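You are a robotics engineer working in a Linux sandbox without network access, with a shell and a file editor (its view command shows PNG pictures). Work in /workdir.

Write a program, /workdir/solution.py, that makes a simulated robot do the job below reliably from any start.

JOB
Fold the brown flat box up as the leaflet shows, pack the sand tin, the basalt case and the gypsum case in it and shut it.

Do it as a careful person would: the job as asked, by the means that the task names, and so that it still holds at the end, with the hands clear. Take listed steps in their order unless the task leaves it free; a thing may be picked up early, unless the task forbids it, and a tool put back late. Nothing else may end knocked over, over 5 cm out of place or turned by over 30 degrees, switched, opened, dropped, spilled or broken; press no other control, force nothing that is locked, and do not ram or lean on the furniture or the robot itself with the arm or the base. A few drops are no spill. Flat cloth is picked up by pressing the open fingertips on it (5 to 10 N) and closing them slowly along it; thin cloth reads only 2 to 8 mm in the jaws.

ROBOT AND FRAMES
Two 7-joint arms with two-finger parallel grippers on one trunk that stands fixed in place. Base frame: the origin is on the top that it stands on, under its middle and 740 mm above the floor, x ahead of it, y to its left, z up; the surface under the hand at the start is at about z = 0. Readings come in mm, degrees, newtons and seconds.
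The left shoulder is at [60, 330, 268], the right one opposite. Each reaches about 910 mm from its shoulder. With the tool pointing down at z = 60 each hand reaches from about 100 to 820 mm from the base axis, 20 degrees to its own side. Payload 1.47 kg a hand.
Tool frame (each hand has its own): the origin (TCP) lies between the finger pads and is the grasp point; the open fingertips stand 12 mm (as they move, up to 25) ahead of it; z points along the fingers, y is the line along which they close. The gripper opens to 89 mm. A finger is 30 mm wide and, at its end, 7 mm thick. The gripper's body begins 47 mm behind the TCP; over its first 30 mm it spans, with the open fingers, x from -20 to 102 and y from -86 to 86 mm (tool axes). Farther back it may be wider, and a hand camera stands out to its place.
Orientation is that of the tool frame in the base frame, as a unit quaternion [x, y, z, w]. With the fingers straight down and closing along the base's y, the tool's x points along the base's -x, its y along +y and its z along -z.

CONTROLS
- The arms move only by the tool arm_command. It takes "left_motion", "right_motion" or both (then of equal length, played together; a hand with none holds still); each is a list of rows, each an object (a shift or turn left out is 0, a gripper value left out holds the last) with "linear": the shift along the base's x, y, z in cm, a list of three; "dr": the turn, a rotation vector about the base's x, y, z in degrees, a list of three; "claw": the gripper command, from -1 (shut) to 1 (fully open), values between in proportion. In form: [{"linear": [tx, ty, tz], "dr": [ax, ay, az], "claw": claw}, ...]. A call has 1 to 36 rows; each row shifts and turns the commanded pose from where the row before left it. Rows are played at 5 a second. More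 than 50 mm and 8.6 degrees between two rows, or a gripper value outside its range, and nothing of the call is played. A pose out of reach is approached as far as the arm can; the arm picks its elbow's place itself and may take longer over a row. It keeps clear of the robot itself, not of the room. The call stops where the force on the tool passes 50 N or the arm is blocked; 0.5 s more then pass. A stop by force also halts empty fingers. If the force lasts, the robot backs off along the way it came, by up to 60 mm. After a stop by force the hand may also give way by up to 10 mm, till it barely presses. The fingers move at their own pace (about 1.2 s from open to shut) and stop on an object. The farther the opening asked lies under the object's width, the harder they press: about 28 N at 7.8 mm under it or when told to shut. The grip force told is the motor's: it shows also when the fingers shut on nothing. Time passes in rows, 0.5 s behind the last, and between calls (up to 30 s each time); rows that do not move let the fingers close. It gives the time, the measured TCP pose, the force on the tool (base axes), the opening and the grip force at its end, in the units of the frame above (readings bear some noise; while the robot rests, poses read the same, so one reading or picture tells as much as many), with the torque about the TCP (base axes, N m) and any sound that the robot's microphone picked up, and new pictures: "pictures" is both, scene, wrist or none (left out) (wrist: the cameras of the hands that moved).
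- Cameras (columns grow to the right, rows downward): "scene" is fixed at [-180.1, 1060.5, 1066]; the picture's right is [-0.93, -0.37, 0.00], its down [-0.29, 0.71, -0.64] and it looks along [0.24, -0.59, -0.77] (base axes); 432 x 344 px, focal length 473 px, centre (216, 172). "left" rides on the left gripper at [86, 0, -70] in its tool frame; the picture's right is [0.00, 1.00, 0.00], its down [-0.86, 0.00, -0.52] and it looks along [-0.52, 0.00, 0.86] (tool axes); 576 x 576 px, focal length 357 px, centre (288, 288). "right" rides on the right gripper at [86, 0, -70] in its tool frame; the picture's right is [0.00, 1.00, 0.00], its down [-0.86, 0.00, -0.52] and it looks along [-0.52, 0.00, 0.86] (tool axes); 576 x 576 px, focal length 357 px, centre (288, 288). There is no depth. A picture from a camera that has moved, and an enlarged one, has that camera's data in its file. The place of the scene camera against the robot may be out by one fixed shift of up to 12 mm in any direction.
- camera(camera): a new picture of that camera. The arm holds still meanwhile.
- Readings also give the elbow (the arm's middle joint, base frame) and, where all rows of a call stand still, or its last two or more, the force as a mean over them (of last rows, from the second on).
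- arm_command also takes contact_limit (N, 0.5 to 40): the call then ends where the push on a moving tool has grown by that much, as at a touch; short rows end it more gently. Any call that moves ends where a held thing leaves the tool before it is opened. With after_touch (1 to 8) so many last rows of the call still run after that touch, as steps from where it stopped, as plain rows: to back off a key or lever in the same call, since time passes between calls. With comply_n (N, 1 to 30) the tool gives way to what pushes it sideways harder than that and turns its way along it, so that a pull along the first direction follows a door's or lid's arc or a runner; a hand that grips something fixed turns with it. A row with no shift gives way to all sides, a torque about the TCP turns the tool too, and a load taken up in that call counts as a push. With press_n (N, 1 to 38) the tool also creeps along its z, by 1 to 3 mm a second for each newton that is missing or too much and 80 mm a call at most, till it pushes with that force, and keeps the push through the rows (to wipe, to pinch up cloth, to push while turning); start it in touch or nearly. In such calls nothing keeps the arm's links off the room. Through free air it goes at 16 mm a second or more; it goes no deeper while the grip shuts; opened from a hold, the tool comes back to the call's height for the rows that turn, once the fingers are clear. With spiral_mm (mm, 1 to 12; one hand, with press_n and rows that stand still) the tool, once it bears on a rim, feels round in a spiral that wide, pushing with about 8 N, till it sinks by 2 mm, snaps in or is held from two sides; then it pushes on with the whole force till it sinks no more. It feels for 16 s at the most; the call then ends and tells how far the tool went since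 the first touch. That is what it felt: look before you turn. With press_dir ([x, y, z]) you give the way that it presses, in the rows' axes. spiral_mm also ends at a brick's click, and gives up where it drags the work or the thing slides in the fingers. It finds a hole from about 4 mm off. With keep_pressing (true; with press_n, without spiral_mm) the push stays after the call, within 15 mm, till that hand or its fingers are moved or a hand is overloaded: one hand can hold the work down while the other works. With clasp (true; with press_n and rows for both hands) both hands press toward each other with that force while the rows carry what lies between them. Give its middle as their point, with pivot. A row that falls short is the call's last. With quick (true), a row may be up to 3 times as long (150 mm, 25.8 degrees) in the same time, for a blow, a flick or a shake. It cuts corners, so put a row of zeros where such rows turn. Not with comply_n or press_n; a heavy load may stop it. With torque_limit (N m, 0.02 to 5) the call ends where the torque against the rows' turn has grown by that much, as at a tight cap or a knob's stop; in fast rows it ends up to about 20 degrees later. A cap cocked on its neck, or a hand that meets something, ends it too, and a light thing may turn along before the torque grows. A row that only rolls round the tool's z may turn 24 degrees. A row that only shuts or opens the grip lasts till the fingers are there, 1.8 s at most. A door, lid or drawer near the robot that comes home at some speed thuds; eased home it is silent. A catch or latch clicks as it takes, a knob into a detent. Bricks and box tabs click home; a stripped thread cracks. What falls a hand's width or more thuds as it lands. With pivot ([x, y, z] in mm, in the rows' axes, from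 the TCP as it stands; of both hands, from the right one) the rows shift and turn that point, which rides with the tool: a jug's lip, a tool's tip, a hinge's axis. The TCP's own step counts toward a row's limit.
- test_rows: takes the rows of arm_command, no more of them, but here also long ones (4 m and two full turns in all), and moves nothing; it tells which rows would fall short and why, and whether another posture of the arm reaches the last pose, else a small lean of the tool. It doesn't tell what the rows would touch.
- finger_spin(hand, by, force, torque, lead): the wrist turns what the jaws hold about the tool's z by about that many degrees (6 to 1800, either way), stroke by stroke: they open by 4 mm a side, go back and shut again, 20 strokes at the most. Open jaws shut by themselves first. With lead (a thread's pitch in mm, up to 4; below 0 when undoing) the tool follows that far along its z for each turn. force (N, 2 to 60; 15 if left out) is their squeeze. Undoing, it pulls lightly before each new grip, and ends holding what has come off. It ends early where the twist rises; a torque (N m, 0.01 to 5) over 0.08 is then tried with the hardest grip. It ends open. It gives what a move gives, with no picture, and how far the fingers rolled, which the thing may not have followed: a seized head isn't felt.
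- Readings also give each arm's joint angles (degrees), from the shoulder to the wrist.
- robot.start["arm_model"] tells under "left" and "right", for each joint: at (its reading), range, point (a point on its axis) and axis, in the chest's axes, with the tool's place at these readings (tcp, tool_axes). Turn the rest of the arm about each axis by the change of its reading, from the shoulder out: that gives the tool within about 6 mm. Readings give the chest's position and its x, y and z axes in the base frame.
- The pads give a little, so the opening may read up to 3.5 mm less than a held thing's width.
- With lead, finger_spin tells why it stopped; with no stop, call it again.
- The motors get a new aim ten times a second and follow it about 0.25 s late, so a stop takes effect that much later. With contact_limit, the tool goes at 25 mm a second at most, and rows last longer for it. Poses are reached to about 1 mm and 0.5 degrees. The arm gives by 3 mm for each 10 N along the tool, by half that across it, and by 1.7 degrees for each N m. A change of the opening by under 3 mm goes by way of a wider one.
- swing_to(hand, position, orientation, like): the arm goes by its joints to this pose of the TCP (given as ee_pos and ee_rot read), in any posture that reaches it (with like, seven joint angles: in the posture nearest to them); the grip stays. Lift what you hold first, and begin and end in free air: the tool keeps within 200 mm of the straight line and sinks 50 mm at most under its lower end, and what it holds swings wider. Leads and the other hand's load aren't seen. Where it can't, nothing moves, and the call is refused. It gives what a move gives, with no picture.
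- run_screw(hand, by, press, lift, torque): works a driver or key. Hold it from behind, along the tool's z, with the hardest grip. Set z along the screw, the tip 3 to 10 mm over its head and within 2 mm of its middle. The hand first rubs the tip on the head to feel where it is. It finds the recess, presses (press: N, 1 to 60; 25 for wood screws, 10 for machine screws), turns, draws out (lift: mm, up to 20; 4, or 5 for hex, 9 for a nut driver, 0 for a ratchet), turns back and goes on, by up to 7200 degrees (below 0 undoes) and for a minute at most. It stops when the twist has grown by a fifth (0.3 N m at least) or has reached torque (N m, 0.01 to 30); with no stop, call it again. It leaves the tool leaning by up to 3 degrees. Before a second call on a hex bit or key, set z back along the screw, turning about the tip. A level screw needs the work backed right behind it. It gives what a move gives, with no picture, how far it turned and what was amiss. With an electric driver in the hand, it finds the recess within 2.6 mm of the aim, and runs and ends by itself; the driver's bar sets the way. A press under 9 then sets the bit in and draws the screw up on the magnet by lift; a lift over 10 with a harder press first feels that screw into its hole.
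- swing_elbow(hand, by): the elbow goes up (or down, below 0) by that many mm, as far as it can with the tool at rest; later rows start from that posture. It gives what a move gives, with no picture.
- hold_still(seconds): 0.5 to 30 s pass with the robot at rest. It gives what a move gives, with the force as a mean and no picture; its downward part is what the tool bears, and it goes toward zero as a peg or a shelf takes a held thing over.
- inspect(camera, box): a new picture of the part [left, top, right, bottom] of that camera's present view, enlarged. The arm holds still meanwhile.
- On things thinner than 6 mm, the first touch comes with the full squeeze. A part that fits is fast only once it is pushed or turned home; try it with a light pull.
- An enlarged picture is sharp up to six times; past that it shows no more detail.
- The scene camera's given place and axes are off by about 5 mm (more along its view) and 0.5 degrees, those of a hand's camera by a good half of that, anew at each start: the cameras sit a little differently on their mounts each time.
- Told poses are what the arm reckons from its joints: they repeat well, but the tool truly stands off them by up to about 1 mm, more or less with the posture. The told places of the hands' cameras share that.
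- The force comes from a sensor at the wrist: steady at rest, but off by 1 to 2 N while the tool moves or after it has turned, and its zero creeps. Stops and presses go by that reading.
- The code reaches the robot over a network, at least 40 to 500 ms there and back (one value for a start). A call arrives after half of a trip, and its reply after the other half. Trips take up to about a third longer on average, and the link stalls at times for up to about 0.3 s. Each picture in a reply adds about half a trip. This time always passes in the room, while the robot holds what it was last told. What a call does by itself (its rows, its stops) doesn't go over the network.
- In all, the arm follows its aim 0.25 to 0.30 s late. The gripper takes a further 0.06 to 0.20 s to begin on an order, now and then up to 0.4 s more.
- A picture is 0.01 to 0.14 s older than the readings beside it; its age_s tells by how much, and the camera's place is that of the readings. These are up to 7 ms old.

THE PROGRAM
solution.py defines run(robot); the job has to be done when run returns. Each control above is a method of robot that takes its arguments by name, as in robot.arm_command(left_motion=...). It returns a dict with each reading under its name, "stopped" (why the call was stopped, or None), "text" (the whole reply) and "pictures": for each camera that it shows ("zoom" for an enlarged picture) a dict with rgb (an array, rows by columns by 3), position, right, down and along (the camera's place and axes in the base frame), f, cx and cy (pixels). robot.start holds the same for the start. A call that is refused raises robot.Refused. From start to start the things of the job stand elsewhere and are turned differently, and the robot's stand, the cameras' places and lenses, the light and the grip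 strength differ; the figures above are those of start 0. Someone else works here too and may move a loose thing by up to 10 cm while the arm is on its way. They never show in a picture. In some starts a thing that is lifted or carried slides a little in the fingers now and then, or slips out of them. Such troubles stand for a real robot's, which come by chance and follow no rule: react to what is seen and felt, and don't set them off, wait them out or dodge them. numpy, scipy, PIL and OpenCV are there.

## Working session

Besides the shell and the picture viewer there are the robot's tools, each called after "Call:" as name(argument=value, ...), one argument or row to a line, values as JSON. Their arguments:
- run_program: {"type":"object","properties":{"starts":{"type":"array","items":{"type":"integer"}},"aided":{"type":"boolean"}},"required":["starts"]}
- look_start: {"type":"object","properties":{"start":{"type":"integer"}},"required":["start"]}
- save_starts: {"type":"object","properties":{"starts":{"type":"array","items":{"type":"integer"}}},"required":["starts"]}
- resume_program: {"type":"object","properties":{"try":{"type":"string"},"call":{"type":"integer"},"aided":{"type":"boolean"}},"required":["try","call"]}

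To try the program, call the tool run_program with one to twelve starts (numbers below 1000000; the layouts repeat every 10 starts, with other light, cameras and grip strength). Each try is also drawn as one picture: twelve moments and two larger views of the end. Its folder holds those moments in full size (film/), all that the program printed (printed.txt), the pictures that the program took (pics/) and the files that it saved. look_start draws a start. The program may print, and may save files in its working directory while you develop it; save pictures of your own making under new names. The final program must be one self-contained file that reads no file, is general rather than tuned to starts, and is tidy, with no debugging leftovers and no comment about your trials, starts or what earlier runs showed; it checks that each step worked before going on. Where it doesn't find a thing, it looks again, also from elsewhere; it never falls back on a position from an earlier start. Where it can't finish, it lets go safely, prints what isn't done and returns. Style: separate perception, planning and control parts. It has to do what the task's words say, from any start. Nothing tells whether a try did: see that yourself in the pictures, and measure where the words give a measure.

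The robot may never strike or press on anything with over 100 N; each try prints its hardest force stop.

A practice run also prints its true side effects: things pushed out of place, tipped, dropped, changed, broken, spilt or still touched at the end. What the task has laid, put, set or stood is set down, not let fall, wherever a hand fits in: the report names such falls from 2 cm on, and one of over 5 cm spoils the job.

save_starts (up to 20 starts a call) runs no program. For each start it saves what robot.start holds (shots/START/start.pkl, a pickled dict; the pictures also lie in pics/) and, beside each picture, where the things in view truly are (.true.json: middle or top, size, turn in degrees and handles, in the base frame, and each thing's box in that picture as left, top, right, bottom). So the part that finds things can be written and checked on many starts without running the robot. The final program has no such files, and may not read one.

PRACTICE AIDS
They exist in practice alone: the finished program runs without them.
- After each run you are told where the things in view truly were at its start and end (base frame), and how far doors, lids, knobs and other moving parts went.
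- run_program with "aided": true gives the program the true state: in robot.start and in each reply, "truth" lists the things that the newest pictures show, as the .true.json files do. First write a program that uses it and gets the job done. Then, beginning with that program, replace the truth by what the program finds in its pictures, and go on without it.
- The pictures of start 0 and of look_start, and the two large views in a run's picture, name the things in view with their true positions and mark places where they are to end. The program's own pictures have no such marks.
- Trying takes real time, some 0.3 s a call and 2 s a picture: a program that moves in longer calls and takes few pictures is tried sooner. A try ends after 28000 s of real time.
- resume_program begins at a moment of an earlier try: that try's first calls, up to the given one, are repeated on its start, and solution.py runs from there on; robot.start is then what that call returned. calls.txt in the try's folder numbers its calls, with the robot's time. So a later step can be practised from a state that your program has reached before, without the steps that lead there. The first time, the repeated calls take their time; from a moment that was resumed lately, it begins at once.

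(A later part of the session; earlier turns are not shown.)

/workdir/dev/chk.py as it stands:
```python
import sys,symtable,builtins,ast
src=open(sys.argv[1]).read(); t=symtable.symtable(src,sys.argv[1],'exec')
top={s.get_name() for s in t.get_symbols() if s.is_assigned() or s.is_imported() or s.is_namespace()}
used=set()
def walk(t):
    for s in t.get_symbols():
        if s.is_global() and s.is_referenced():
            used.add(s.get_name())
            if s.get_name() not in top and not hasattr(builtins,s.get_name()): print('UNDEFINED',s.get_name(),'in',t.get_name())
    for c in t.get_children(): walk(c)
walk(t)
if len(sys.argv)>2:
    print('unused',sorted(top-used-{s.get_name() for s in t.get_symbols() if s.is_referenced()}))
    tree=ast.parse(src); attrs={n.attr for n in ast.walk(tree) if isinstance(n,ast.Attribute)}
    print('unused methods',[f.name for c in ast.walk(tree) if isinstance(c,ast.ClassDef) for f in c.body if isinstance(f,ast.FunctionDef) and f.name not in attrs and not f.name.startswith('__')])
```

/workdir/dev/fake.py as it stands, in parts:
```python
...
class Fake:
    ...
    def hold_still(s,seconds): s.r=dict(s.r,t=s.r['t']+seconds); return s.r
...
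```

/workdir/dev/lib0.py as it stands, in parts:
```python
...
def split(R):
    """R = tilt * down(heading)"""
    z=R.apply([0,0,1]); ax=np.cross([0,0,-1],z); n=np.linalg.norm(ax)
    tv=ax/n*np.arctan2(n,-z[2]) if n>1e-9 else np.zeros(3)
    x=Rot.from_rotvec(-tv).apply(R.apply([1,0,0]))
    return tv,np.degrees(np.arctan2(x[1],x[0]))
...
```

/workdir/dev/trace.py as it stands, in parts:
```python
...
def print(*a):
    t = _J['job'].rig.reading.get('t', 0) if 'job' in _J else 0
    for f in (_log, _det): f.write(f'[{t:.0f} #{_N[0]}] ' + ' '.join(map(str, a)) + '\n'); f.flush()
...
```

Call:
run_program(
  starts=[180,181,182,183,184,185,186,187,188,189],
)

```text
start 180: the program ran to its end; ended at 1519 s after 542 calls; force stops 0; side effects: none; picture: runs/070_start180/film.png
truly, at the start (base frame, mm): brown flat box middle [269.0, 303.0, 2.0], turned 173.0 degrees; sand tin middle [100.0, 551.0, 10.0], turned -158.0 degrees; brown flat box inside top [269.0, 301.0, 3.0], turned 173.0 degrees; basalt case middle [302.0, 534.0, 10.0], turned -99.0 degrees; gypsum case middle [-1.0, 476.0, 10.0], turned -138.0 degrees; brown flat box left lid wing middle [344.0, 52.0, 2.0], turned to 0.0 degrees (shut 90.0, open 0.0); box leaflet middle [515.0, 279.0, 133.0], turned -91.0 degrees; brown flat box left back ear middle [368.0, 169.0, 2.0], turned to 0.0 degrees (shut 90.0, open 0.0); brown flat box right front ear middle [170.0, 439.0, 2.0], turned to 0.0 degrees (shut 90.0, open 0.0); brown flat box inner wall middle [291.0, 477.0, 2.0], turned to -0.0 degrees (shut 90.0, open 0.0); brown flat box lid middle [239.0, 69.0, 2.0], turned to 0.0 degrees (shut 90.0, open 0.0); brown flat box lid flap middle [225.0, -42.0, 2.0], turned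 to 0.0 degrees (shut 90.0, open 0.0); brown flat box wall top middle [288.0, 450.0, 2.0], turned to -0.0 degrees (shut 90.0, open 0.0); brown flat box left side middle [384.0, 288.0, 2.0], turned to 0.0 degrees (shut 90.0, open 0.0); brown flat box back wall middle [254.0, 183.0, 2.0], turned to -0.0 degrees (shut 90.0, open 0.0)
truly, at the end (base frame, mm): brown flat box inside top [283.0, 93.0, 3.0], turned 178.0 degrees; brown flat box wall top middle [286.0, 188.0, 50.0], turned to 81.4 degrees (shut 90.0, open 0.0); brown flat box inner wall middle [286.0, 185.0, 27.0], turned to 97.6 degrees (shut 90.0, open 0.0); brown flat box back wall middle [280.0, -1.0, 26.0], turned to 90.5 degrees (shut 90.0, open 0.0); brown flat box front wall middle [286.0, 192.0, 26.0], turned to 89.5 degrees (shut 90.0, open 0.0); brown flat box lid middle [283.0, 90.0, 46.0], turned to 91.6 degrees (shut 90.0, open 0.0); box leaflet middle [515.0, 279.0, 133.0], turned -91.0 degrees; brown flat box right lid wing middle [195.0, 95.0, 27.0], turned to 87.8 degrees (shut 90.0, open 0.0); brown flat box left lid wing middle [371.0, 90.0, 27.0], turned to 87.8 degrees (shut 90.0, open 0.0); brown flat box right side middle [191.0, 98.0, 26.0], turned to 89.4 degrees (shut 90.0, open 0.0); brown flat box left side middle [375.0, 92.0, 26.0], turned to 90.2 degrees (shut 90.0, open 0.0)
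truly, parts that move: brown flat box left lid wing turns from 90 (shut) to 0 (open) degrees: 0 at the start, 0 to 123.5 on the way, 87.8 at the end; brown flat box left back ear turns from 90 (shut) to 0 (open) degrees: 0 at the start, -27.9 to 166.4 on the way, 90 at the end; brown flat box right front ear turns from 90 (shut) to 0 (open) degrees: 0 at the start, -34.5 to 168.8 on the way, 89.6 at the end; brown flat box inner wall turns from 90 (shut) to 0 (open) degrees: -0 at the start, -0 to 109.6 on the way, 97.6 at the end; brown flat box lid turns from 90 (shut) to 0 (open) degrees: 0 at the start, -1.2 to 91.6 on the way, 91.6 at the end; brown flat box lid flap turns from 90 (shut) to 0 (open) degrees: 0 at the start, 0 to 151.4 on the way, 90.5 at the end; brown flat box wall top turns from 90 (shut) to 0 (open) degrees: -0 at the start, -0 to 97 on the way, 81.4 at the end; brown flat box left side turns from 90 (shut) to 0 (open) degrees: 0 at the start, 0 to 146.1 on the way, 90.2 at the end
The box is folded, packed and shut.

start 181: the program ran to its end; ended at 1475 s after 617 calls; force stops 0; side effects: none; picture: runs/070_start181/film.png
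truly, at the start (base frame, mm): brown flat box middle [97.0, 167.0, 2.0], turned 4.0 degrees; sand tin middle [22.0, -116.0, 10.0], turned -17.0 degrees; brown flat box inside top [97.0, 169.0, 3.0], turned 4.0 degrees; basalt case middle [232.0, -152.0, 10.0], turned 60.0 degrees; gypsum case middle [121.0, -150.0, 10.0], turned 87.0 degrees; brown flat box right side middle [213.0, 176.0, 2.0], turned to 0.0 degrees (shut 90.0, open 0.0); brown flat box right front ear middle [221.0, 53.0, 2.0], turned to -0.0 degrees (shut 90.0, open 0.0); brown flat box right back ear middle [204.0, 295.0, 2.0], turned to 0.0 degrees (shut 90.0, open 0.0); brown flat box inner wall middle [110.0, -7.0, 2.0], turned to 0.0 degrees (shut 90.0, open 0.0); brown flat box right lid wing middle [185.0, 414.0, 2.0], turned to 0.0 degrees (shut 90.0, open 0.0); brown flat box wall top middle [108.0, 19.0, 2.0], turned to -0.0 degrees (shut 90.0, open 0.0); brown flat box front wall middle [106.0, 47.0, 2.0], turned to -0.0 degrees (shut 90.0, open 0.0); brown flat box back wall middle [88.0, 288.0, 2.0], turned to -0.0 degrees (shut 90.0, open 0.0)
truly, at the end (base frame, mm): brown flat box inside top [227.0, -32.0, 3.0], turned 2.0 degrees; brown flat box wall top middle [230.0, -127.0, 50.0], turned to 81.5 degrees (shut 90.0, open 0.0); brown flat box inner wall middle [230.0, -124.0, 27.0], turned to 97.6 degrees (shut 90.0, open 0.0); brown flat box front wall middle [230.0, -131.0, 26.0], turned to 89.5 degrees (shut 90.0, open 0.0); brown flat box back wall middle [224.0, 62.0, 26.0], turned to 90.5 degrees (shut 90.0, open 0.0); brown flat box lid middle [227.0, -29.0, 46.0], turned to 91.6 degrees (shut 90.0, open 0.0); brown flat box left lid wing middle [139.0, -35.0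, 27.0], turned to 87.8 degrees (shut 90.0, open 0.0); brown flat box right lid wing middle [315.0, -29.0, 27.0], turned to 87.8 degrees (shut 90.0, open 0.0); brown flat box right side middle [319.0, -31.0, 26.0], turned to 89.9 degrees (shut 90.0, open 0.0); brown flat box left side middle [136.0, -37.0, 26.0], turned to 89.9 degrees (shut 90.0, open 0.0)
truly, parts that move: brown flat box right side turns from 90 (shut) to 0 (open) degrees: 0 at the start, 0 to 146.8 on the way, 89.9 at the end; brown flat box right front ear turns from 90 (shut) to 0 (open) degrees: -0 at the start, -28.2 to 168.8 on the way, 89.6 at the end; brown flat box right back ear turns from 90 (shut) to 0 (open) degrees: 0 at the start, -28.2 to 166.7 on the way, 90 at the end; brown flat box inner wall turns from 90 (shut) to 0 (open) degrees: 0 at the start, 0 to 109 on the way, 97.6 at the end; brown flat box right lid wing turns from 90 (shut) to 0 (open) degrees: 0 at the start, 0 to 124.1 on the way, 87.8 at the end; brown flat box wall top turns from 90 (shut) to 0 (open) degrees: -0 at the start, -0 to 97.4 on the way, 81.5 at the end; brown flat box front wall turns from 90 (shut) to 0 (open) degrees: -0 at the start, -0.1 to 90.5 on the way, 89.5 at the end; brown flat box back wall turns from 90 (shut) to 0 (open) degrees: -0 at the start, -0.4 to 90.5 on the way, 90.5 at the end
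The box is folded, packed and shut.

start 182: the program ran to its end; ended at 1915 s after 748 calls; force stops 0; side effects: none; picture: runs/070_start182/film.png
truly, at the start (base frame, mm): brown flat box middle [127.0, -156.0, 2.0], turned 176.0 degrees; sand tin middle [253.0, 82.0, 10.0], turned -75.0 degrees; brown flat box inside top [127.0, -158.0, 3.0], turned 176.0 degrees; basalt case middle [144.0, 137.0, 10.0], turned 160.0 degrees; gypsum case middle [148.0, 239.0, 10.0], turned 36.0 degrees; box leaflet middle [420.0, -145.0, 133.0], turned -85.0 degrees; brown flat box left side middle [242.0, -165.0, 2.0], turned to 0.0 degrees (shut 90.0, open 0.0); brown flat box left front ear middle [251.0, -43.0, 2.0], turned to -0.0 degrees (shut 90.0, open 0.0); brown flat box left back ear middle [233.0, -285.0, 2.0], turned to 0.0 degrees (shut 90.0, open 0.0); brown flat box inner wall middle [140.0, 18.0, 2.0], turned to 0.0 degrees (shut 90.0, open 0.0); brown flat box front wall middle [136.0, -36.0, 2.0], turned to -0.0 degrees (shut 90.0, open 0.0); brown flat box wall top middle [138.0, -9.0, 2.0], turned to -0.0 degrees (shut 90.0, open 0.0); brown flat box back wall middle [118.0, -277.0, 2.0], turned to -0.0 degrees (shut 90.0, open 0.0)
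truly, at the end (base frame, mm): brown flat box inside top [190.0, 70.0, 3.0], turned 180.0 degrees; brown flat box wall top middle [191.0, 165.0, 50.0], turned to 81.8 degrees (shut 90.0, open 0.0); brown flat box lid middle [190.0, 67.0, 46.0], turned to 91.8 degrees (shut 90.0, open 0.0); brown flat box inner wall middle [191.0, 161.0, 27.0], turned to 97.2 degrees (shut 90.0, open 0.0); brown flat box front wall middle [191.0, 168.0, 26.0], turned to 89.5 degrees (shut 90.0, open 0.0); brown flat box back wall middle [189.0, -25.0, 26.0], turned to 90.3 degrees (shut 90.0, open 0.0); brown flat box lid flap middle [191.0, 157.0, 23.0], turned to 90.8 degrees (shut 90.0, open 0.0); brown flat box right lid wing middle [102.0, 70.0, 27.0], turned to 87.8 degrees (shut 90.0, open 0.0); brown flat box left lid wing middle [278.0, 69.0, 27.0], turned to 87.8 degrees (shut 90.0, open 0.0); brown flat box right side middle [98.0, 72.0, 26.0], turned to 89.5 degrees (shut 90.0, open 0.0); brown flat box left side middle [282.0, 71.0, 26.0], turned to 89.5 degrees (shut 90.0, open 0.0); box leaflet middle [420.0, -145.0, 133.0], turned -85.0 degrees
truly, parts that move: brown flat box left side turns from 90 (shut) to 0 (open) degrees: 0 at the start, 0 to 147.5 on the way, 89.5 at the end; brown flat box left front ear turns from 90 (shut) to 0 (open) degrees: -0 at the start, -31.8 to 166.4 on the way, 89.6 at the end; brown flat box left back ear turns from 90 (shut) to 0 (open) degrees: 0 at the start, -31.8 to 167.9 on the way, 89.8 at the end; brown flat box inner wall turns from 90 (shut) to 0 (open) degrees: 0 at the start, 0 to 109.4 on the way, 97.2 at the end; brown flat box front wall turns from 90 (shut) to 0 (open) degrees: -0 at the start, -0.1 to 90.5 on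 the way, 89.5 at the end; brown flat box wall top turns from 90 (shut) to 0 (open) degrees: -0 at the start, -0 to 97.4 on the way, 81.8 at the end; brown flat box back wall turns from 90 (shut) to 0 (open) degrees: -0 at the start, -0.4 to 90.5 on the way, 90.3 at the end; brown flat box left lid wing turns from 90 (shut) to 0 (open) degrees: 0 at the start, 0 to 114.5 on the way, 87.8 at the end
The box is folded, packed and shut.

start 183: the program ran to its end; ended at 1388 s after 628 calls; force stops 0; side effects: none; picture: runs/070_start183/film.png
truly, at the start (base frame, mm): brown flat box middle [132.0, 162.0, 2.0], turned 1.0 degrees; sand tin middle [191.0, -114.0, 10.0], turned -119.0 degrees; brown flat box inside top [132.0, 164.0, 3.0], turned 1.0 degrees; basalt case middle [180.0, -216.0, 10.0], turned -114.0 degrees; gypsum case middle [45.0, -111.0, 10.0], turned -90.0 degrees; brown flat box right side middle [248.0, 164.0, 2.0], turned to 0.0 degrees (shut 90.0, open 0.0); brown flat box right back ear middle [246.0, 284.0, 2.0], turned to 0.0 degrees (shut 90.0, open 0.0); brown flat box right front ear middle [249.0, 41.0, 2.0], turned to -0.0 degrees (shut 90.0, open 0.0); brown flat box right lid wing middle [235.0, 403.0, 2.0], turned to 0.0 degrees (shut 90.0, open 0.0); brown flat box inner wall middle [134.0, -13.0, 2.0], turned to 0.0 degrees (shut 90.0, open 0.0); brown flat box wall top middle [134.0, 14.0, 2.0], turned to -0.0 degrees (shut 90.0, open 0.0); brown flat box back wall middle [130.0, 283.0, 2.0], turned to -0.0 degrees (shut 90.0, open 0.0); brown flat box front wall middle [133.0, 42.0, 2.0], turned to -0.0 degrees (shut 90.0, open 0.0)
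truly, at the end (base frame, mm): brown flat box inside top [227.0, -39.0, 3.0], turned 1.0 degrees; brown flat box wall top middle [227.0, -134.0, 50.0], turned to 81.2 degrees (shut 90.0, open 0.0); brown flat box inner wall middle [227.0, -130.0, 27.0], turned to 97.8 degrees (shut 90.0, open 0.0); brown flat box front wall middle [228.0, -137.0, 26.0], turned to 89.5 degrees (shut 90.0, open 0.0); brown flat box back wall middle [226.0, 56.0, 26.0], turned to 90.5 degrees (shut 90.0, open 0.0); brown flat box lid middle [227.0, -36.0, 46.0], turned to 91.6 degrees (shut 90.0, open 0.0); brown flat box lid flap middle [227.0, -126.0, 23.0], turned to 91.6 degrees (shut 90.0, open 0.0); brown flat box right lid wing middle [314.0, -37.0, 27.0], turned to 87.8 degrees (shut 90.0, open 0.0); brown flat box left lid wing middle [139.0, -39.0, 27.0], turned to 87.8 degrees (shut 90.0, open 0.0); brown flat box right side middle [318.0, -39.0, 26.0], turned to 89.9 degrees (shut 90.0, open 0.0); brown flat box left side middle [135.0, -41.0, 26.0], turned to 89.8 degrees (shut 90.0, open 0.0)
truly, parts that move: brown flat box right side turns from 90 (shut) to 0 (open) degrees: 0 at the start, 0 to 145.9 on the way, 89.9 at the end; brown flat box right back ear turns from 90 (shut) to 0 (open) degrees: 0 at the start, -27.3 to 169 on the way, 90 at the end; brown flat box right front ear turns from 90 (shut) to 0 (open) degrees: -0 at the start, -27.3 to 168.1 on the way, 89.6 at the end; brown flat box right lid wing turns from 90 (shut) to 0 (open) degrees: 0 at the start, 0 to 119.6 on the way, 87.8 at the end; brown flat box inner wall turns from 90 (shut) to 0 (open) degrees: 0 at the start, 0 to 109.2 on the way, 97.8 at the end; brown flat box wall top turns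 from 90 (shut) to 0 (open) degrees: -0 at the start, -0 to 97.3 on the way, 81.2 at the end; brown flat box back wall turns from 90 (shut) to 0 (open) degrees: -0 at the start, -0.3 to 90.5 on the way, 90.5 at the end; brown flat box front wall turns from 90 (shut) to 0 (open) degrees: -0 at the start, -0.1 to 90.5 on the way, 89.5 at the end
Setback: the sample has slipped out
The box is folded, packed and shut.

start 184: the program ran to its end; ended at 1433 s after 592 calls; force stops 0; side effects: none; picture: runs/070_start184/film.png
truly, at the start (base frame, mm): brown flat box middle [160.0, -158.0, 2.0], turned -177.0 degrees; sand tin middle [330.0, 105.0, 10.0], turned -166.0 degrees; brown flat box inside top [160.0, -159.0, 3.0], turned -177.0 degrees; basalt case middle [28.0, 143.0, 10.0], turned -15.0 degrees; gypsum case middle [178.0, 167.0, 10.0], turned 160.0 degrees; box leaflet middle [456.0, -292.0, 133.0], turned -92.0 degrees; brown flat box left side middle [275.0, -151.0, 2.0], turned to 0.0 degrees (shut 90.0, open 0.0); brown flat box left front ear middle [268.0, -29.0, 2.0], turned to -0.0 degrees (shut 90.0, open 0.0); brown flat box left back ear middle [282.0, -271.0, 2.0], turned to 0.0 degrees (shut 90.0, open 0.0); brown flat box front wall middle [153.0, -37.0, 2.0], turned to -0.0 degrees (shut 90.0, open 0.0); brown flat box wall top middle [151.0, -10.0, 2.0], turned to -0.0 degrees (shut 90.0, open 0.0); brown flat box left lid wing middle [279.0, -391.0, 2.0], turned to 0.0 degrees (shut 90.0, open 0.0); brown flat box back wall middle [166.0, -278.0, 2.0], turned to -0.0 degrees (shut 90.0, open 0.0); brown flat box inner wall middle [150.0, 17.0, 2.0], turned to 0.0 degrees (shut 90.0, open 0.0)
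truly, at the end (base frame, mm): brown flat box inside top [290.0, 164.0, 3.0], turned -163.0 degrees; brown flat box wall top middle [261.0, 255.0, 50.0], turned to 81.4 degrees (shut 90.0, open 0.0); brown flat box lid middle [291.0, 161.0, 46.0], turned to 91.6 degrees (shut 90.0, open 0.0); brown flat box inner wall middle [262.0, 251.0, 27.0], turned to 97.7 degrees (shut 90.0, open 0.0); brown flat box front wall middle [260.0, 258.0, 26.0], turned to 89.5 degrees (shut 90.0, open 0.0); brown flat box back wall middle [318.0, 74.0, 26.0], turned to 90.5 degrees (shut 90.0, open 0.0); brown flat box lid flap middle [264.0, 248.0, 23.0], turned to 90.7 degrees (shut 90.0, open 0.0); brown flat box right lid wing middle [206.0, 138.0, 27.0], turned to 87.8 degrees (shut 90.0, open 0.0); brown flat box left lid wing middle [374.0, 190.0, 27.0], turned to 87.8 degrees (shut 90.0, open 0.0); brown flat box right side middle [202.0, 138.0, 26.0], turned to 89.8 degrees (shut 90.0, open 0.0); brown flat box left side middle [377.0, 193.0, 26.0], turned to 89.4 degrees (shut 90.0, open 0.0)
truly, parts that move: brown flat box left side turns from 90 (shut) to 0 (open) degrees: 0 at the start, 0 to 146.6 on the way, 89.4 at the end; brown flat box left front ear turns from 90 (shut) to 0 (open) degrees: -0 at the start, -27.9 to 167.1 on the way, 89.6 at the end; brown flat box left back ear turns from 90 (shut) to 0 (open) degrees: 0 at the start, -27.9 to 165.8 on the way, 90 at the end; brown flat box front wall turns from 90 (shut) to 0 (open) degrees: -0 at the start, -0.1 to 90.5 on the way, 89.5 at the end; brown flat box wall top turns from 90 (shut) to 0 (open) degrees: -0 at the start, -0 to 97.2 on the way, 81.4 at the end; brown flat box left lid wing turns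 from 90 (shut) to 0 (open) degrees: 0 at the start, 0 to 116.2 on the way, 87.8 at the end; brown flat box back wall turns from 90 (shut) to 0 (open) degrees: -0 at the start, -0.5 to 90.5 on the way, 90.5 at the end; brown flat box inner wall turns from 90 (shut) to 0 (open) degrees: 0 at the start, 0 to 108.9 on the way, 97.7 at the end
The box is folded, packed and shut.

start 185: the program ran to its end; ended at 1629 s after 700 calls; force stops 0; side effects: none; picture: runs/070_start185/film.png
truly, at the start (base frame, mm): brown flat box middle [163.0, -128.0, 2.0], turned 172.0 degrees; sand tin middle [197.0, 151.0, 10.0], turned 133.0 degrees; brown flat box inside top [163.0, -130.0, 3.0], turned 172.0 degrees; basalt case middle [345.0, 206.0, 10.0], turned 99.0 degrees; gypsum case middle [327.0, 106.0, 10.0], turned 52.0 degrees; box leaflet middle [403.0, -230.0, 133.0], turned -94.0 degrees; brown flat box left side middle [277.0, -145.0, 2.0], turned to 0.0 degrees (shut 90.0, open 0.0); brown flat box left back ear middle [260.0, -264.0, 2.0], turned to 0.0 degrees (shut 90.0, open 0.0); brown flat box left front ear middle [295.0, -23.0, 2.0], turned to -0.0 degrees (shut 90.0, open 0.0); brown flat box inner wall middle [188.0, 45.0, 2.0], turned to 0.0 degrees (shut 90.0, open 0.0); brown flat box wall top middle [184.0, 18.0, 2.0], turned to -0.0 degrees (shut 90.0, open 0.0); brown flat box left lid wing middle [234.0, -380.0, 2.0], turned to 0.0 degrees (shut 90.0, open 0.0); brown flat box front wall middle [180.0, -9.0, 2.0], turned to -0.0 degrees (shut 90.0, open 0.0); brown flat box back wall middle [146.0, -248.0, 2.0], turned to -0.0 degrees (shut 90.0, open 0.0)
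truly, at the end (base frame, mm): brown flat box inside top [317.0, 208.0, 3.0], turned -166.0 degrees; brown flat box wall top middle [294.0, 300.0, 50.0], turned to 82.0 degrees (shut 90.0, open 0.0); brown flat box inner wall middle [295.0, 296.0, 27.0], turned to 97.1 degrees (shut 90.0, open 0.0); brown flat box back wall middle [340.0, 116.0, 26.0], turned to 90.5 degrees (shut 90.0, open 0.0); brown flat box front wall middle [293.0, 303.0, 26.0], turned to 89.5 degrees (shut 90.0, open 0.0); brown flat box lid middle [318.0, 205.0, 46.0], turned to 91.6 degrees (shut 90.0, open 0.0); brown flat box lid flap middle [296.0, 292.0, 23.0], turned to 91.4 degrees (shut 90.0, open 0.0); brown flat box left lid wing middle [402.0, 229.0, 27.0], turned to 87.8 degrees (shut 90.0, open 0.0); brown flat box right lid wing middle [232.0, 186.0, 27.0], turned to 87.8 degrees (shut 90.0, open 0.0); brown flat box left side middle [406.0, 232.0, 26.0], turned to 89.4 degrees (shut 90.0, open 0.0); brown flat box right side middle [228.0, 187.0, 26.0], turned to 89.9 degrees (shut 90.0, open 0.0); box leaflet middle [403.0, -230.0, 133.0], turned -94.0 degrees
truly, parts that move: brown flat box left side turns from 90 (shut) to 0 (open) degrees: 0 at the start, 0 to 146.5 on the way, 89.4 at the end; brown flat box left back ear turns from 90 (shut) to 0 (open) degrees: 0 at the start, -27.9 to 169.3 on the way, 90 at the end; brown flat box left front ear turns from 90 (shut) to 0 (open) degrees: -0 at the start, -27.9 to 167.2 on the way, 89.6 at the end; brown flat box inner wall turns from 90 (shut) to 0 (open) degrees: 0 at the start, 0 to 109 on the way, 97.1 at the end; brown flat box wall top turns from 90 (shut) to 0 (open) degrees: -0 at the start, -0 to 97.2 on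 the way, 82 at the end; brown flat box left lid wing turns from 90 (shut) to 0 (open) degrees: 0 at the start, 0 to 117.4 on the way, 87.8 at the end; brown flat box front wall turns from 90 (shut) to 0 (open) degrees: -0 at the start, -0.1 to 90.5 on the way, 89.5 at the end; brown flat box back wall turns from 90 (shut) to 0 (open) degrees: -0 at the start, -0.3 to 90.5 on the way, 90.5 at the end
Setback: the fingers came down on something
The box is folded, packed and shut.

start 186: the program ran to its end; ended at 1575 s after 589 calls; force stops 0; side effects: none; picture: runs/070_start186/film.png
truly, at the start (base frame, mm): brown flat box middle [211.0, -211.0, 2.0], turned -178.0 degrees; sand tin middle [123.0, 71.0, 10.0], turned 148.0 degrees; brown flat box inside top [211.0, -213.0, 3.0], turned -178.0 degrees; basalt case middle [247.0, 237.0, 10.0], turned 125.0 degrees; gypsum case middle [256.0, 53.0, 10.0], turned 83.0 degrees; box leaflet middle [470.0, -92.0, 133.0], turned -89.0 degrees; brown flat box left side middle [327.0, -208.0, 2.0], turned to 0.0 degrees (shut 90.0, open 0.0); brown flat box left front ear middle [323.0, -85.0, 2.0], turned to -0.0 degrees (shut 90.0, open 0.0); brown flat box left back ear middle [330.0, -328.0, 2.0], turned to 0.0 degrees (shut 90.0, open 0.0); brown flat box front wall middle [207.0, -91.0, 2.0], turned to -0.0 degrees (shut 90.0, open 0.0); brown flat box inner wall middle [206.0, -36.0, 2.0], turned to 0.0 degrees (shut 90.0, open 0.0); brown flat box wall top middle [206.0, -63.0, 2.0], turned to -0.0 degrees (shut 90.0, open 0.0); brown flat box back wall middle [215.0, -332.0, 2.0], turned to -0.0 degrees (shut 90.0, open 0.0); brown flat box left lid wing middle [324.0, -447.0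, 2.0], turned to 0.0 degrees (shut 90.0, open 0.0); brown flat box right side middle [95.0, -215.0, 2.0], turned to 0.0 degrees (shut 90.0, open 0.0); brown flat box lid middle [219.0, -448.0, 2.0], turned to 0.0 degrees (shut 90.0, open 0.0)
truly, at the end (base frame, mm): brown flat box inside top [241.0, 104.0, 3.0], turned -180.0 degrees; brown flat box wall top middle [240.0, 199.0, 50.0], turned to 81.9 degrees (shut 90.0, open 0.0); brown flat box lid middle [241.0, 101.0, 46.0], turned to 91.6 degrees (shut 90.0, open 0.0); brown flat box inner wall middle [240.0, 195.0, 27.0], turned to 97.1 degrees (shut 90.0, open 0.0); brown flat box front wall middle [240.0, 202.0, 26.0], turned to 89.5 degrees (shut 90.0, open 0.0); brown flat box back wall middle [241.0, 9.0, 26.0], turned to 90.5 degrees (shut 90.0, open 0.0); brown flat box lid flap middle [240.0, 191.0, 23.0], turned to 90.9 degrees (shut 90.0, open 0.0); brown flat box left lid wing middle [328.0, 104.0, 27.0], turned to 87.8 degrees (shut 90.0, open 0.0); brown flat box right lid wing middle [153.0, 103.0, 27.0], turned to 87.8 degrees (shut 90.0, open 0.0); brown flat box left side middle [332.0, 106.0, 26.0], turned to 89.8 degrees (shut 90.0, open 0.0); brown flat box right side middle [149.0, 105.0, 26.0], turned to 89.8 degrees (shut 90.0, open 0.0); box leaflet middle [470.0, -92.0, 133.0], turned -89.0 degrees
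truly, parts that move: brown flat box left side turns from 90 (shut) to 0 (open) degrees: 0 at the start, 0 to 146.7 on the way, 89.8 at the end; brown flat box left front ear turns from 90 (shut) to 0 (open) degrees: -0 at the start, -28 to 168.4 on the way, 89.6 at the end; brown flat box left back ear turns from 90 (shut) to 0 (open) degrees: 0 at the start, -27.9 to 168.3 on the way, 90 at the end; brown flat box front wall turns from 90 (shut) to 0 (open) degrees: -0 at the start, -0.1 to 90.5 on the way, 89.5 at the end; brown flat box inner wall turns from 90 (shut) to 0 (open) degrees: 0 at the start, 0 to 108.4 on the way, 97.1 at the end; brown flat box wall top turns from 90 (shut) to 0 (open) degrees: -0 at the start, -0 to 97.4 on the way, 81.9 at the end; brown flat box back wall turns from 90 (shut) to 0 (open) degrees: -0 at the start, -0.3 to 90.5 on the way, 90.5 at the end; brown flat box left lid wing turns from 90 (shut) to 0 (open) degrees: 0 at the start, 0 to 117.1 on the way, 87.8 at the end
The box is folded, packed and shut.

start 187: the program ran to its end; ended at 1992 s after 863 calls; force stops 0; side effects: none; picture: runs/070_start187/film.png
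truly, at the start (base frame, mm): brown flat box middle [111.0, -160.0, 2.0], turned -178.0 degrees; sand tin middle [62.0, 203.0, 10.0], turned 41.0 degrees; brown flat box inside top [111.0, -162.0, 3.0], turned -178.0 degrees; basalt case middle [92.0, 103.0, 10.0], turned 75.0 degrees; gypsum case middle [172.0, 257.0, 10.0], turned -92.0 degrees; box leaflet middle [438.0, -207.0, 133.0], turned -78.0 degrees; brown flat box left side middle [227.0, -156.0, 2.0], turned to 0.0 degrees (shut 90.0, open 0.0); brown flat box left back ear middle [231.0, -276.0, 2.0], turned to 0.0 degrees (shut 90.0, open 0.0); brown flat box left front ear middle [222.0, -33.0, 2.0], turned to -0.0 degrees (shut 90.0, open 0.0)
truly, at the end (base frame, mm): brown flat box inside top [330.0, 255.0, 3.0], turned -165.0 degrees; brown flat box wall top middle [306.0, 347.0, 50.0], turned to 81.7 degrees (shut 90.0, open 0.0); brown flat box inner wall middle [307.0, 343.0, 27.0], turned to 97.3 degrees (shut 90.0, open 0.0); brown flat box back wall middle [355.0, 164.0, 26.0], turned to 90.5 degrees (shut 90.0, open 0.0); brown flat box front wall middle [305.0, 350.0, 26.0], turned to 89.5 degrees (shut 90.0, open 0.0); brown flat box lid middle [331.0, 252.0, 46.0], turned to 91.6 degrees (shut 90.0, open 0.0); brown flat box left lid wing middle [415.0, 278.0, 27.0], turned to 87.8 degrees (shut 90.0, open 0.0); brown flat box right lid wing middle [246.0, 232.0, 27.0], turned to 87.8 degrees (shut 90.0, open 0.0); brown flat box right side middle [242.0, 233.0, 26.0], turned to 89.8 degrees (shut 90.0, open 0.0); brown flat box left side middle [418.0, 281.0, 26.0], turned to 89.8 degrees (shut 90.0, open 0.0)
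truly, parts that move: brown flat box left side turns from 90 (shut) to 0 (open) degrees: 0 at the start, 0 to 147.2 on the way, 89.8 at the end; brown flat box left back ear turns from 90 (shut) to 0 (open) degrees: 0 at the start, -30.1 to 166.3 on the way, 90 at the end; brown flat box left front ear turns from 90 (shut) to 0 (open) degrees: -0 at the start, -30.1 to 167.8 on the way, 89.6 at the end; brown flat box left lid wing turns from 90 (shut) to 0 (open) degrees: 0 at the start, 0 to 117 on the way, 87.8 at the end; brown flat box back wall turns from 90 (shut) to 0 (open) degrees: -0 at the start, -0.3 to 90.5 on the way, 90.5 at the end; brown flat box lid turns from 90 (shut) to 0 (open) degrees: 0 at the start, -1.1 to 91.6 on the way, 91.6 at the end; brown flat box lid flap turns from 90 (shut) to 0 (open) degrees: 0 at the start, 0 to 151.9 on the way, 90.8 at the end; brown flat box inner wall turns from 90 (shut) to 0 (open) degrees: 0 at the start, 0 to 108.7 on the way, 97.3 at the end
Setback: there is no room for the hands
The box is folded, packed and shut.

start 188: the program ran to its end; ended at 1518 s after 598 calls; force stops 0; side effects: none; picture: runs/070_start188/film.png
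truly, at the start (base frame, mm): brown flat box middle [246.0, -167.0, 2.0], turned -179.0 degrees; sand tin middle [15.0, 203.0, 10.0], turned 65.0 degrees; brown flat box inside top [246.0, -169.0, 3.0], turned -179.0 degrees; basalt case middle [39.0, 102.0, 10.0], turned 2.0 degrees; gypsum case middle [172.0, 249.0, 10.0], turned -56.0 degrees; box leaflet middle [483.0, -230.0, 133.0], turned -93.0 degrees; brown flat box left front ear middle [360.0, -43.0, 2.0], turned to -0.0 degrees (shut 90.0, open 0.0); brown flat box left side middle [362.0, -165.0, 2.0], turned to -0.0 degrees (shut 90.0, open 0.0); brown flat box front wall middle [244.0, -47.0, 2.0], turned to 0.0 degrees (shut 90.0, open 0.0); brown flat box wall top middle [244.0, -19.0, 2.0], turned to 0.0 degrees (shut 90.0, open 0.0); brown flat box inner wall middle [243.0, 8.0, 2.0], turned to 0.0 degrees (shut 90.0, open 0.0); brown flat box left back ear middle [364.0, -286.0, 2.0], turned to 0.0 degrees (shut 90.0, open 0.0); brown flat box back wall middle [248.0, -288.0, 2.0], turned to -0.0 degrees (shut 90.0, open 0.0)
truly, at the end (base frame, mm): brown flat box inside top [253.0, 87.0, 3.0], turned 178.0 degrees; brown flat box wall top middle [257.0, 182.0, 50.0], turned to 81.6 degrees (shut 90.0, open 0.0); brown flat box inner wall middle [257.0, 178.0, 27.0], turned to 97.5 degrees (shut 90.0, open 0.0); brown flat box back wall middle [249.0, -8.0, 26.0], turned to 90.5 degrees (shut 90.0, open 0.0); brown flat box front wall middle [257.0, 185.0, 26.0], turned to 89.5 degrees (shut 90.0, open 0.0); brown flat box lid middle [253.0, 84.0, 47.0], turned to 91.2 degrees (shut 90.0, open 0.0); brown flat box lid flap middle [256.0, 174.0, 24.0], turned to 90.5 degrees (shut 90.0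, open 0.0); brown flat box left lid wing middle [341.0, 83.0, 28.0], turned to 87.8 degrees (shut 90.0, open 0.0); brown flat box right lid wing middle [165.0, 90.0, 28.0], turned to 87.8 degrees (shut 90.0, open 0.0); brown flat box right side middle [162.0, 92.0, 26.0], turned to 89.8 degrees (shut 90.0, open 0.0); brown flat box left side middle [345.0, 85.0, 26.0], turned to 89.7 degrees (shut 90.0, open 0.0); box leaflet middle [483.0, -230.0, 133.0], turned -93.0 degrees
truly, parts that move: brown flat box left front ear turns from 90 (shut) to 0 (open) degrees: -0 at the start, -27.9 to 169.5 on the way, 89.6 at the end; brown flat box left side turns from 90 (shut) to 0 (open) degrees: -0 at the start, -0 to 146.6 on the way, 89.7 at the end; brown flat box front wall turns from 90 (shut) to 0 (open) degrees: 0 at the start, -0.1 to 90.5 on the way, 89.5 at the end; brown flat box wall top turns from 90 (shut) to 0 (open) degrees: 0 at the start, 0 to 97.1 on the way, 81.6 at the end; brown flat box inner wall turns from 90 (shut) to 0 (open) degrees: 0 at the start, 0 to 108.9 on the way, 97.5 at the end; brown flat box left back ear turns from 90 (shut) to 0 (open) degrees: 0 at the start, -27.9 to 167.9 on the way, 90 at the end; brown flat box back wall turns from 90 (shut) to 0 (open) degrees: -0 at the start, -0.2 to 90.5 on the way, 90.5 at the end; brown flat box right side turns from 90 (shut) to 0 (open) degrees: 0 at the start, 0 to 147.5 on the way, 89.8 at the end
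The box is folded, packed and shut.

start 189: the program ran to its end; ended at 1325 s after 581 calls; force stops 0; side effects: none; picture: runs/070_start189/film.png
truly, at the start (base frame, mm): brown flat box middle [171.0, -103.0, 2.0], turned 170.0 degrees; sand tin middle [74.0, 223.0, 10.0], turned 18.0 degrees; basalt case middle [176.0, 193.0, 10.0], turned -54.0 degrees; gypsum case middle [189.0, 303.0, 10.0], turned -170.0 degrees; box leaflet middle [477.0, -149.0, 133.0], turned -89.0 degrees; brown flat box left front ear middle [306.0, -3.0, 2.0], turned to -0.0 degrees (shut 90.0, open 0.0); brown flat box left side middle [285.0, -124.0, 2.0], turned to 0.0 degrees (shut 90.0, open 0.0); brown flat box front wall middle [192.0, 16.0, 2.0], turned to -0.0 degrees (shut 90.0, open 0.0); brown flat box left back ear middle [263.0, -242.0, 2.0], turned to 0.0 degrees (shut 90.0, open 0.0)
truly, at the end (base frame, mm): brown flat box inside top [254.0, 85.0, 3.0], turned -180.0 degrees; brown flat box wall top middle [253.0, 181.0, 50.0], turned to 81.7 degrees (shut 90.0, open 0.0); brown flat box back wall middle [254.0, -9.0, 26.0], turned to 90.5 degrees (shut 90.0, open 0.0); brown flat box lid middle [254.0, 82.0, 47.0], turned to 91.3 degrees (shut 90.0, open 0.0); brown flat box inner wall middle [253.0, 177.0, 27.0], turned to 97.4 degrees (shut 90.0, open 0.0); brown flat box front wall middle [253.0, 184.0, 26.0], turned to 89.5 degrees (shut 90.0, open 0.0); brown flat box lid flap middle [253.0, 173.0, 24.0], turned to 90.7 degrees (shut 90.0, open 0.0); box leaflet middle [477.0, -149.0, 133.0], turned -89.0 degrees; brown flat box right lid wing middle [166.0, 85.0, 28.0], turned to 87.8 degrees (shut 90.0, open 0.0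); brown flat box left lid wing middle [342.0, 86.0, 28.0], turned to 87.8 degrees (shut 90.0, open 0.0); brown flat box right side middle [162.0, 87.0, 26.0], turned to 89.7 degrees (shut 90.0, open 0.0); brown flat box left side middle [345.0, 87.0, 26.0], turned to 89.7 degrees (shut 90.0, open 0.0)
truly, parts that move: brown flat box left front ear turns from 90 (shut) to 0 (open) degrees: -0 at the start, -32.6 to 168 on the way, 89.6 at the end; brown flat box left side turns from 90 (shut) to 0 (open) degrees: 0 at the start, 0 to 147.7 on the way, 89.7 at the end; brown flat box front wall turns from 90 (shut) to 0 (open) degrees: -0 at the start, -0.1 to 90.5 on the way, 89.5 at the end; brown flat box left back ear turns from 90 (shut) to 0 (open) degrees: 0 at the start, -32.5 to 167.1 on the way, 90 at the end; brown flat box back wall turns from 90 (shut) to 0 (open) degrees: -0 at the start, -0.3 to 90.5 on the way, 90.5 at the end; brown flat box inner wall turns from 90 (shut) to 0 (open) degrees: 0 at the start, 0 to 109.7 on the way, 97.4 at the end; brown flat box wall top turns from 90 (shut) to 0 (open) degrees: -0 at the start, -0 to 97.2 on the way, 81.7 at the end; brown flat box left lid wing turns from 90 (shut) to 0 (open) degrees: 0 at the start, -0.1 to 113.8 on the way, 87.8 at the end
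The box is folded, packed and shut.
```

```bash
cd /workdir && python3 dev/chk.py solution.py; python3 - <<'E'
from PIL import Image, ImageDraw
import glob
o=Image.new('RGB',(280*5,280*4))
for i,s in enumerate(range(180,190)):
    h='right' if s in (181,183) else 'left'
    for j,k in enumerate((-5,-1)):
        f=sorted(glob.glob(f'runs/070_start{s}/pics/*_{h}.png'))[k]
        im=Image.open(f).convert('RGB').crop((128,90,448,410)).resize((280,280))
        ImageDraw.Draw(im).text((4,4),f"{s} {f.split('/')[-1]}",fill=(255,0,0))
        o.paste(im,(280*(i%5),280*(2*(i//5)+j)))
o.save('/tmp/a.png')
for s in (183,185,187):
    rows=[l.split() for l in open(f'runs/070_start{s}/calls.txt') if l[0].isdigit()]
    cams=0; out=[]
    pics=[f.split('/')[-1] for f in sorted(glob.glob(f'runs/070_start{s}/pics/*.png')) if '/000_' not in f]
    for a,b in zip(rows,rows[1:]):
        if b[3]=='camera': cams+=1
        if b[3]=='hold_still': out.append((b[0],round(float(b[1])-float(a[1])),pics[cams-1][:-4]))
    print(s,out)
E
tail -1 runs/070_start188/calls.txt
cat > solution.py <<'E'
def run(robot):
    for _ in range(6):
        robot.hold_still(seconds=30)
E
```

```text
183 [('91', 1, '105_left'), ('150', 21, '162_right'), ('221', 20, '240_right'), ('401', 1, '433_right'), ('428', 1, '461_right'), ('456', 21, '488_right'), ('484', 16, '518_right'), ('597', 10, '645_right'), ('621', 16, '667_right')]
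185 [('173', 21, '190_right'), ('218', 21, '237_right'), ('416', 1, '449_right'), ('458', 1, '493_right'), ('499', 21, '536_right'), ('527', 16, '563_right'), ('589', 1, '639_right'), ('668', 11, '718_right'), ('694', 16, '742_right')]
187 [('59', 31, '069_right'), ('247', 21, '268_right'), ('337', 21, '362_right'), ('616', 1, '655_right'), ('657', 1, '697_right'), ('685', 21, '726_right'), ('727', 16, '767_right'), ('832', 11, '885_right'), ('857', 16, '907_right')]
598 1517.9 s camera
```

View /tmp/a.png

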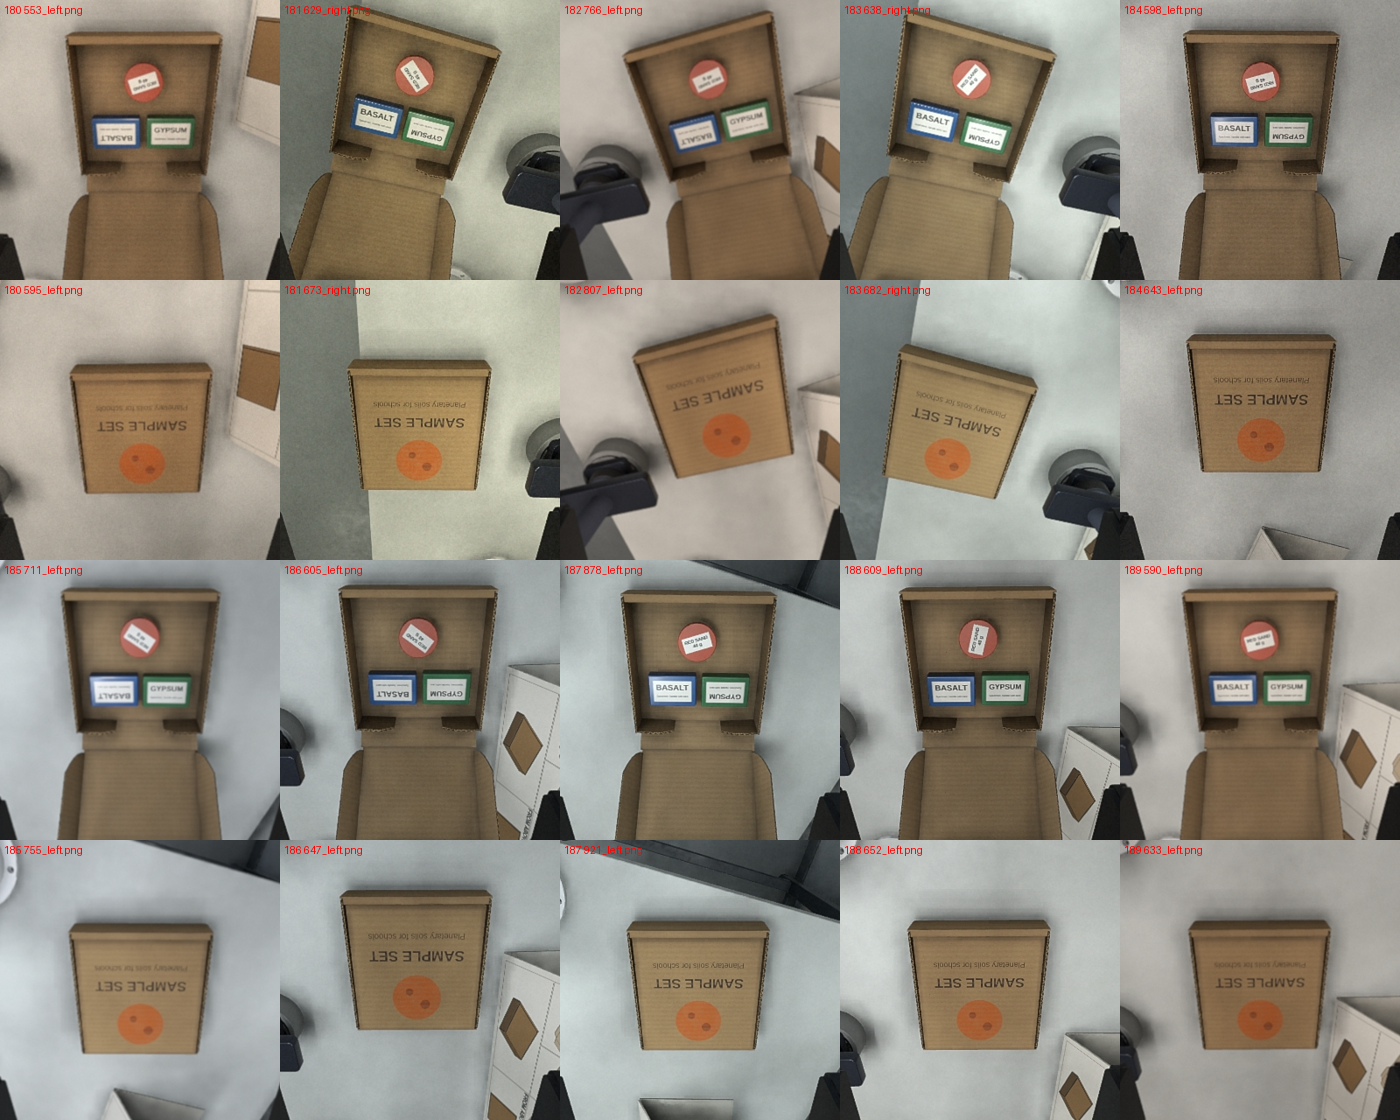

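Call:
resume_program(
  try="070_start188",
  call=598,
)

```text
start 188: the program ran to its end; ended at 1702 s after 6 calls; force stops 0; side effects: none; picture: runs/071_start188/film.png
truly, at the start (base frame, mm): brown flat box middle [246.0, -167.0, 2.0], turned -179.0 degrees; sand tin middle [15.0, 203.0, 10.0], turned 65.0 degrees; brown flat box inside top [246.0, -169.0, 3.0], turned -179.0 degrees; basalt case middle [39.0, 102.0, 10.0], turned 2.0 degrees; gypsum case middle [172.0, 249.0, 10.0], turned -56.0 degrees; box leaflet middle [483.0, -230.0, 133.0], turned -93.0 degrees; brown flat box left front ear middle [360.0, -43.0, 2.0], turned to -0.0 degrees (shut 90.0, open 0.0); brown flat box left side middle [362.0, -165.0, 2.0], turned to -0.0 degrees (shut 90.0, open 0.0); brown flat box front wall middle [244.0, -47.0, 2.0], turned to 0.0 degrees (shut 90.0, open 0.0); brown flat box wall top middle [244.0, -19.0, 2.0], turned to 0.0 degrees (shut 90.0, open 0.0); brown flat box inner wall middle [243.0, 8.0, 2.0], turned to 0.0 degrees (shut 90.0, open 0.0); brown flat box left back ear middle [364.0, -286.0, 2.0], turned to 0.0 degrees (shut 90.0, open 0.0); brown flat box back wall middle [248.0, -288.0, 2.0], turned to -0.0 degrees (shut 90.0, open 0.0)
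truly, at the end (base frame, mm): brown flat box inside top [253.0, 87.0, 3.0], turned 178.0 degrees; brown flat box wall top middle [257.0, 182.0, 50.0], turned to 81.6 degrees (shut 90.0, open 0.0); brown flat box inner wall middle [257.0, 178.0, 27.0], turned to 97.5 degrees (shut 90.0, open 0.0); brown flat box back wall middle [249.0, -8.0, 26.0], turned to 90.5 degrees (shut 90.0, open 0.0); brown flat box front wall middle [257.0, 185.0, 26.0], turned to 89.5 degrees (shut 90.0, open 0.0); brown flat box lid middle [253.0, 84.0, 47.0], turned to 91.2 degrees (shut 90.0, open 0.0); brown flat box left lid wing middle [341.0, 83.0, 28.0], turned to 87.8 degrees (shut 90.0, open 0.0); brown flat box right lid wing middle [165.0, 90.0, 28.0], turned to 87.8 degrees (shut 90.0, open 0.0); brown flat box right side middle [162.0, 92.0, 26.0], turned to 89.8 degrees (shut 90.0, open 0.0); brown flat box left side middle [345.0, 85.0, 26.0], turned to 89.7 degrees (shut 90.0, open 0.0); box leaflet middle [483.0, -230.0, 133.0], turned -93.0 degrees
truly, parts that move: brown flat box left front ear turns from 90 (shut) to 0 (open) degrees: -0 at the start, -27.9 to 169.5 on the way, 89.6 at the end; brown flat box left side turns from 90 (shut) to 0 (open) degrees: -0 at the start, -0 to 146.6 on the way, 89.7 at the end; brown flat box front wall turns from 90 (shut) to 0 (open) degrees: 0 at the start, -0.1 to 90.5 on the way, 89.5 at the end; brown flat box wall top turns from 90 (shut) to 0 (open) degrees: 0 at the start, 0 to 97.1 on the way, 81.6 at the end; brown flat box inner wall turns from 90 (shut) to 0 (open) degrees: 0 at the start, 0 to 108.9 on the way, 97.5 at the end; brown flat box left back ear turns from 90 (shut) to 0 (open) degrees: 0 at the start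, -27.9 to 167.9 on the way, 90 at the end; brown flat box back wall turns from 90 (shut) to 0 (open) degrees: -0 at the start, -0.2 to 90.5 on the way, 90.5 at the end; brown flat box lid turns from 90 (shut) to 0 (open) degrees: 0 at the start, -1.1 to 91.2 on the way, 91.2 at the end
```

```bash
cd /workdir && cp final_070.py solution.py && md5sum solution.py runs/070_start180/solution.py
```

```text
777af51c006ed84e4218d89b8e8872bf  solution.py
777af51c006ed84e4218d89b8e8872bf  runs/070_start180/solution.py
```

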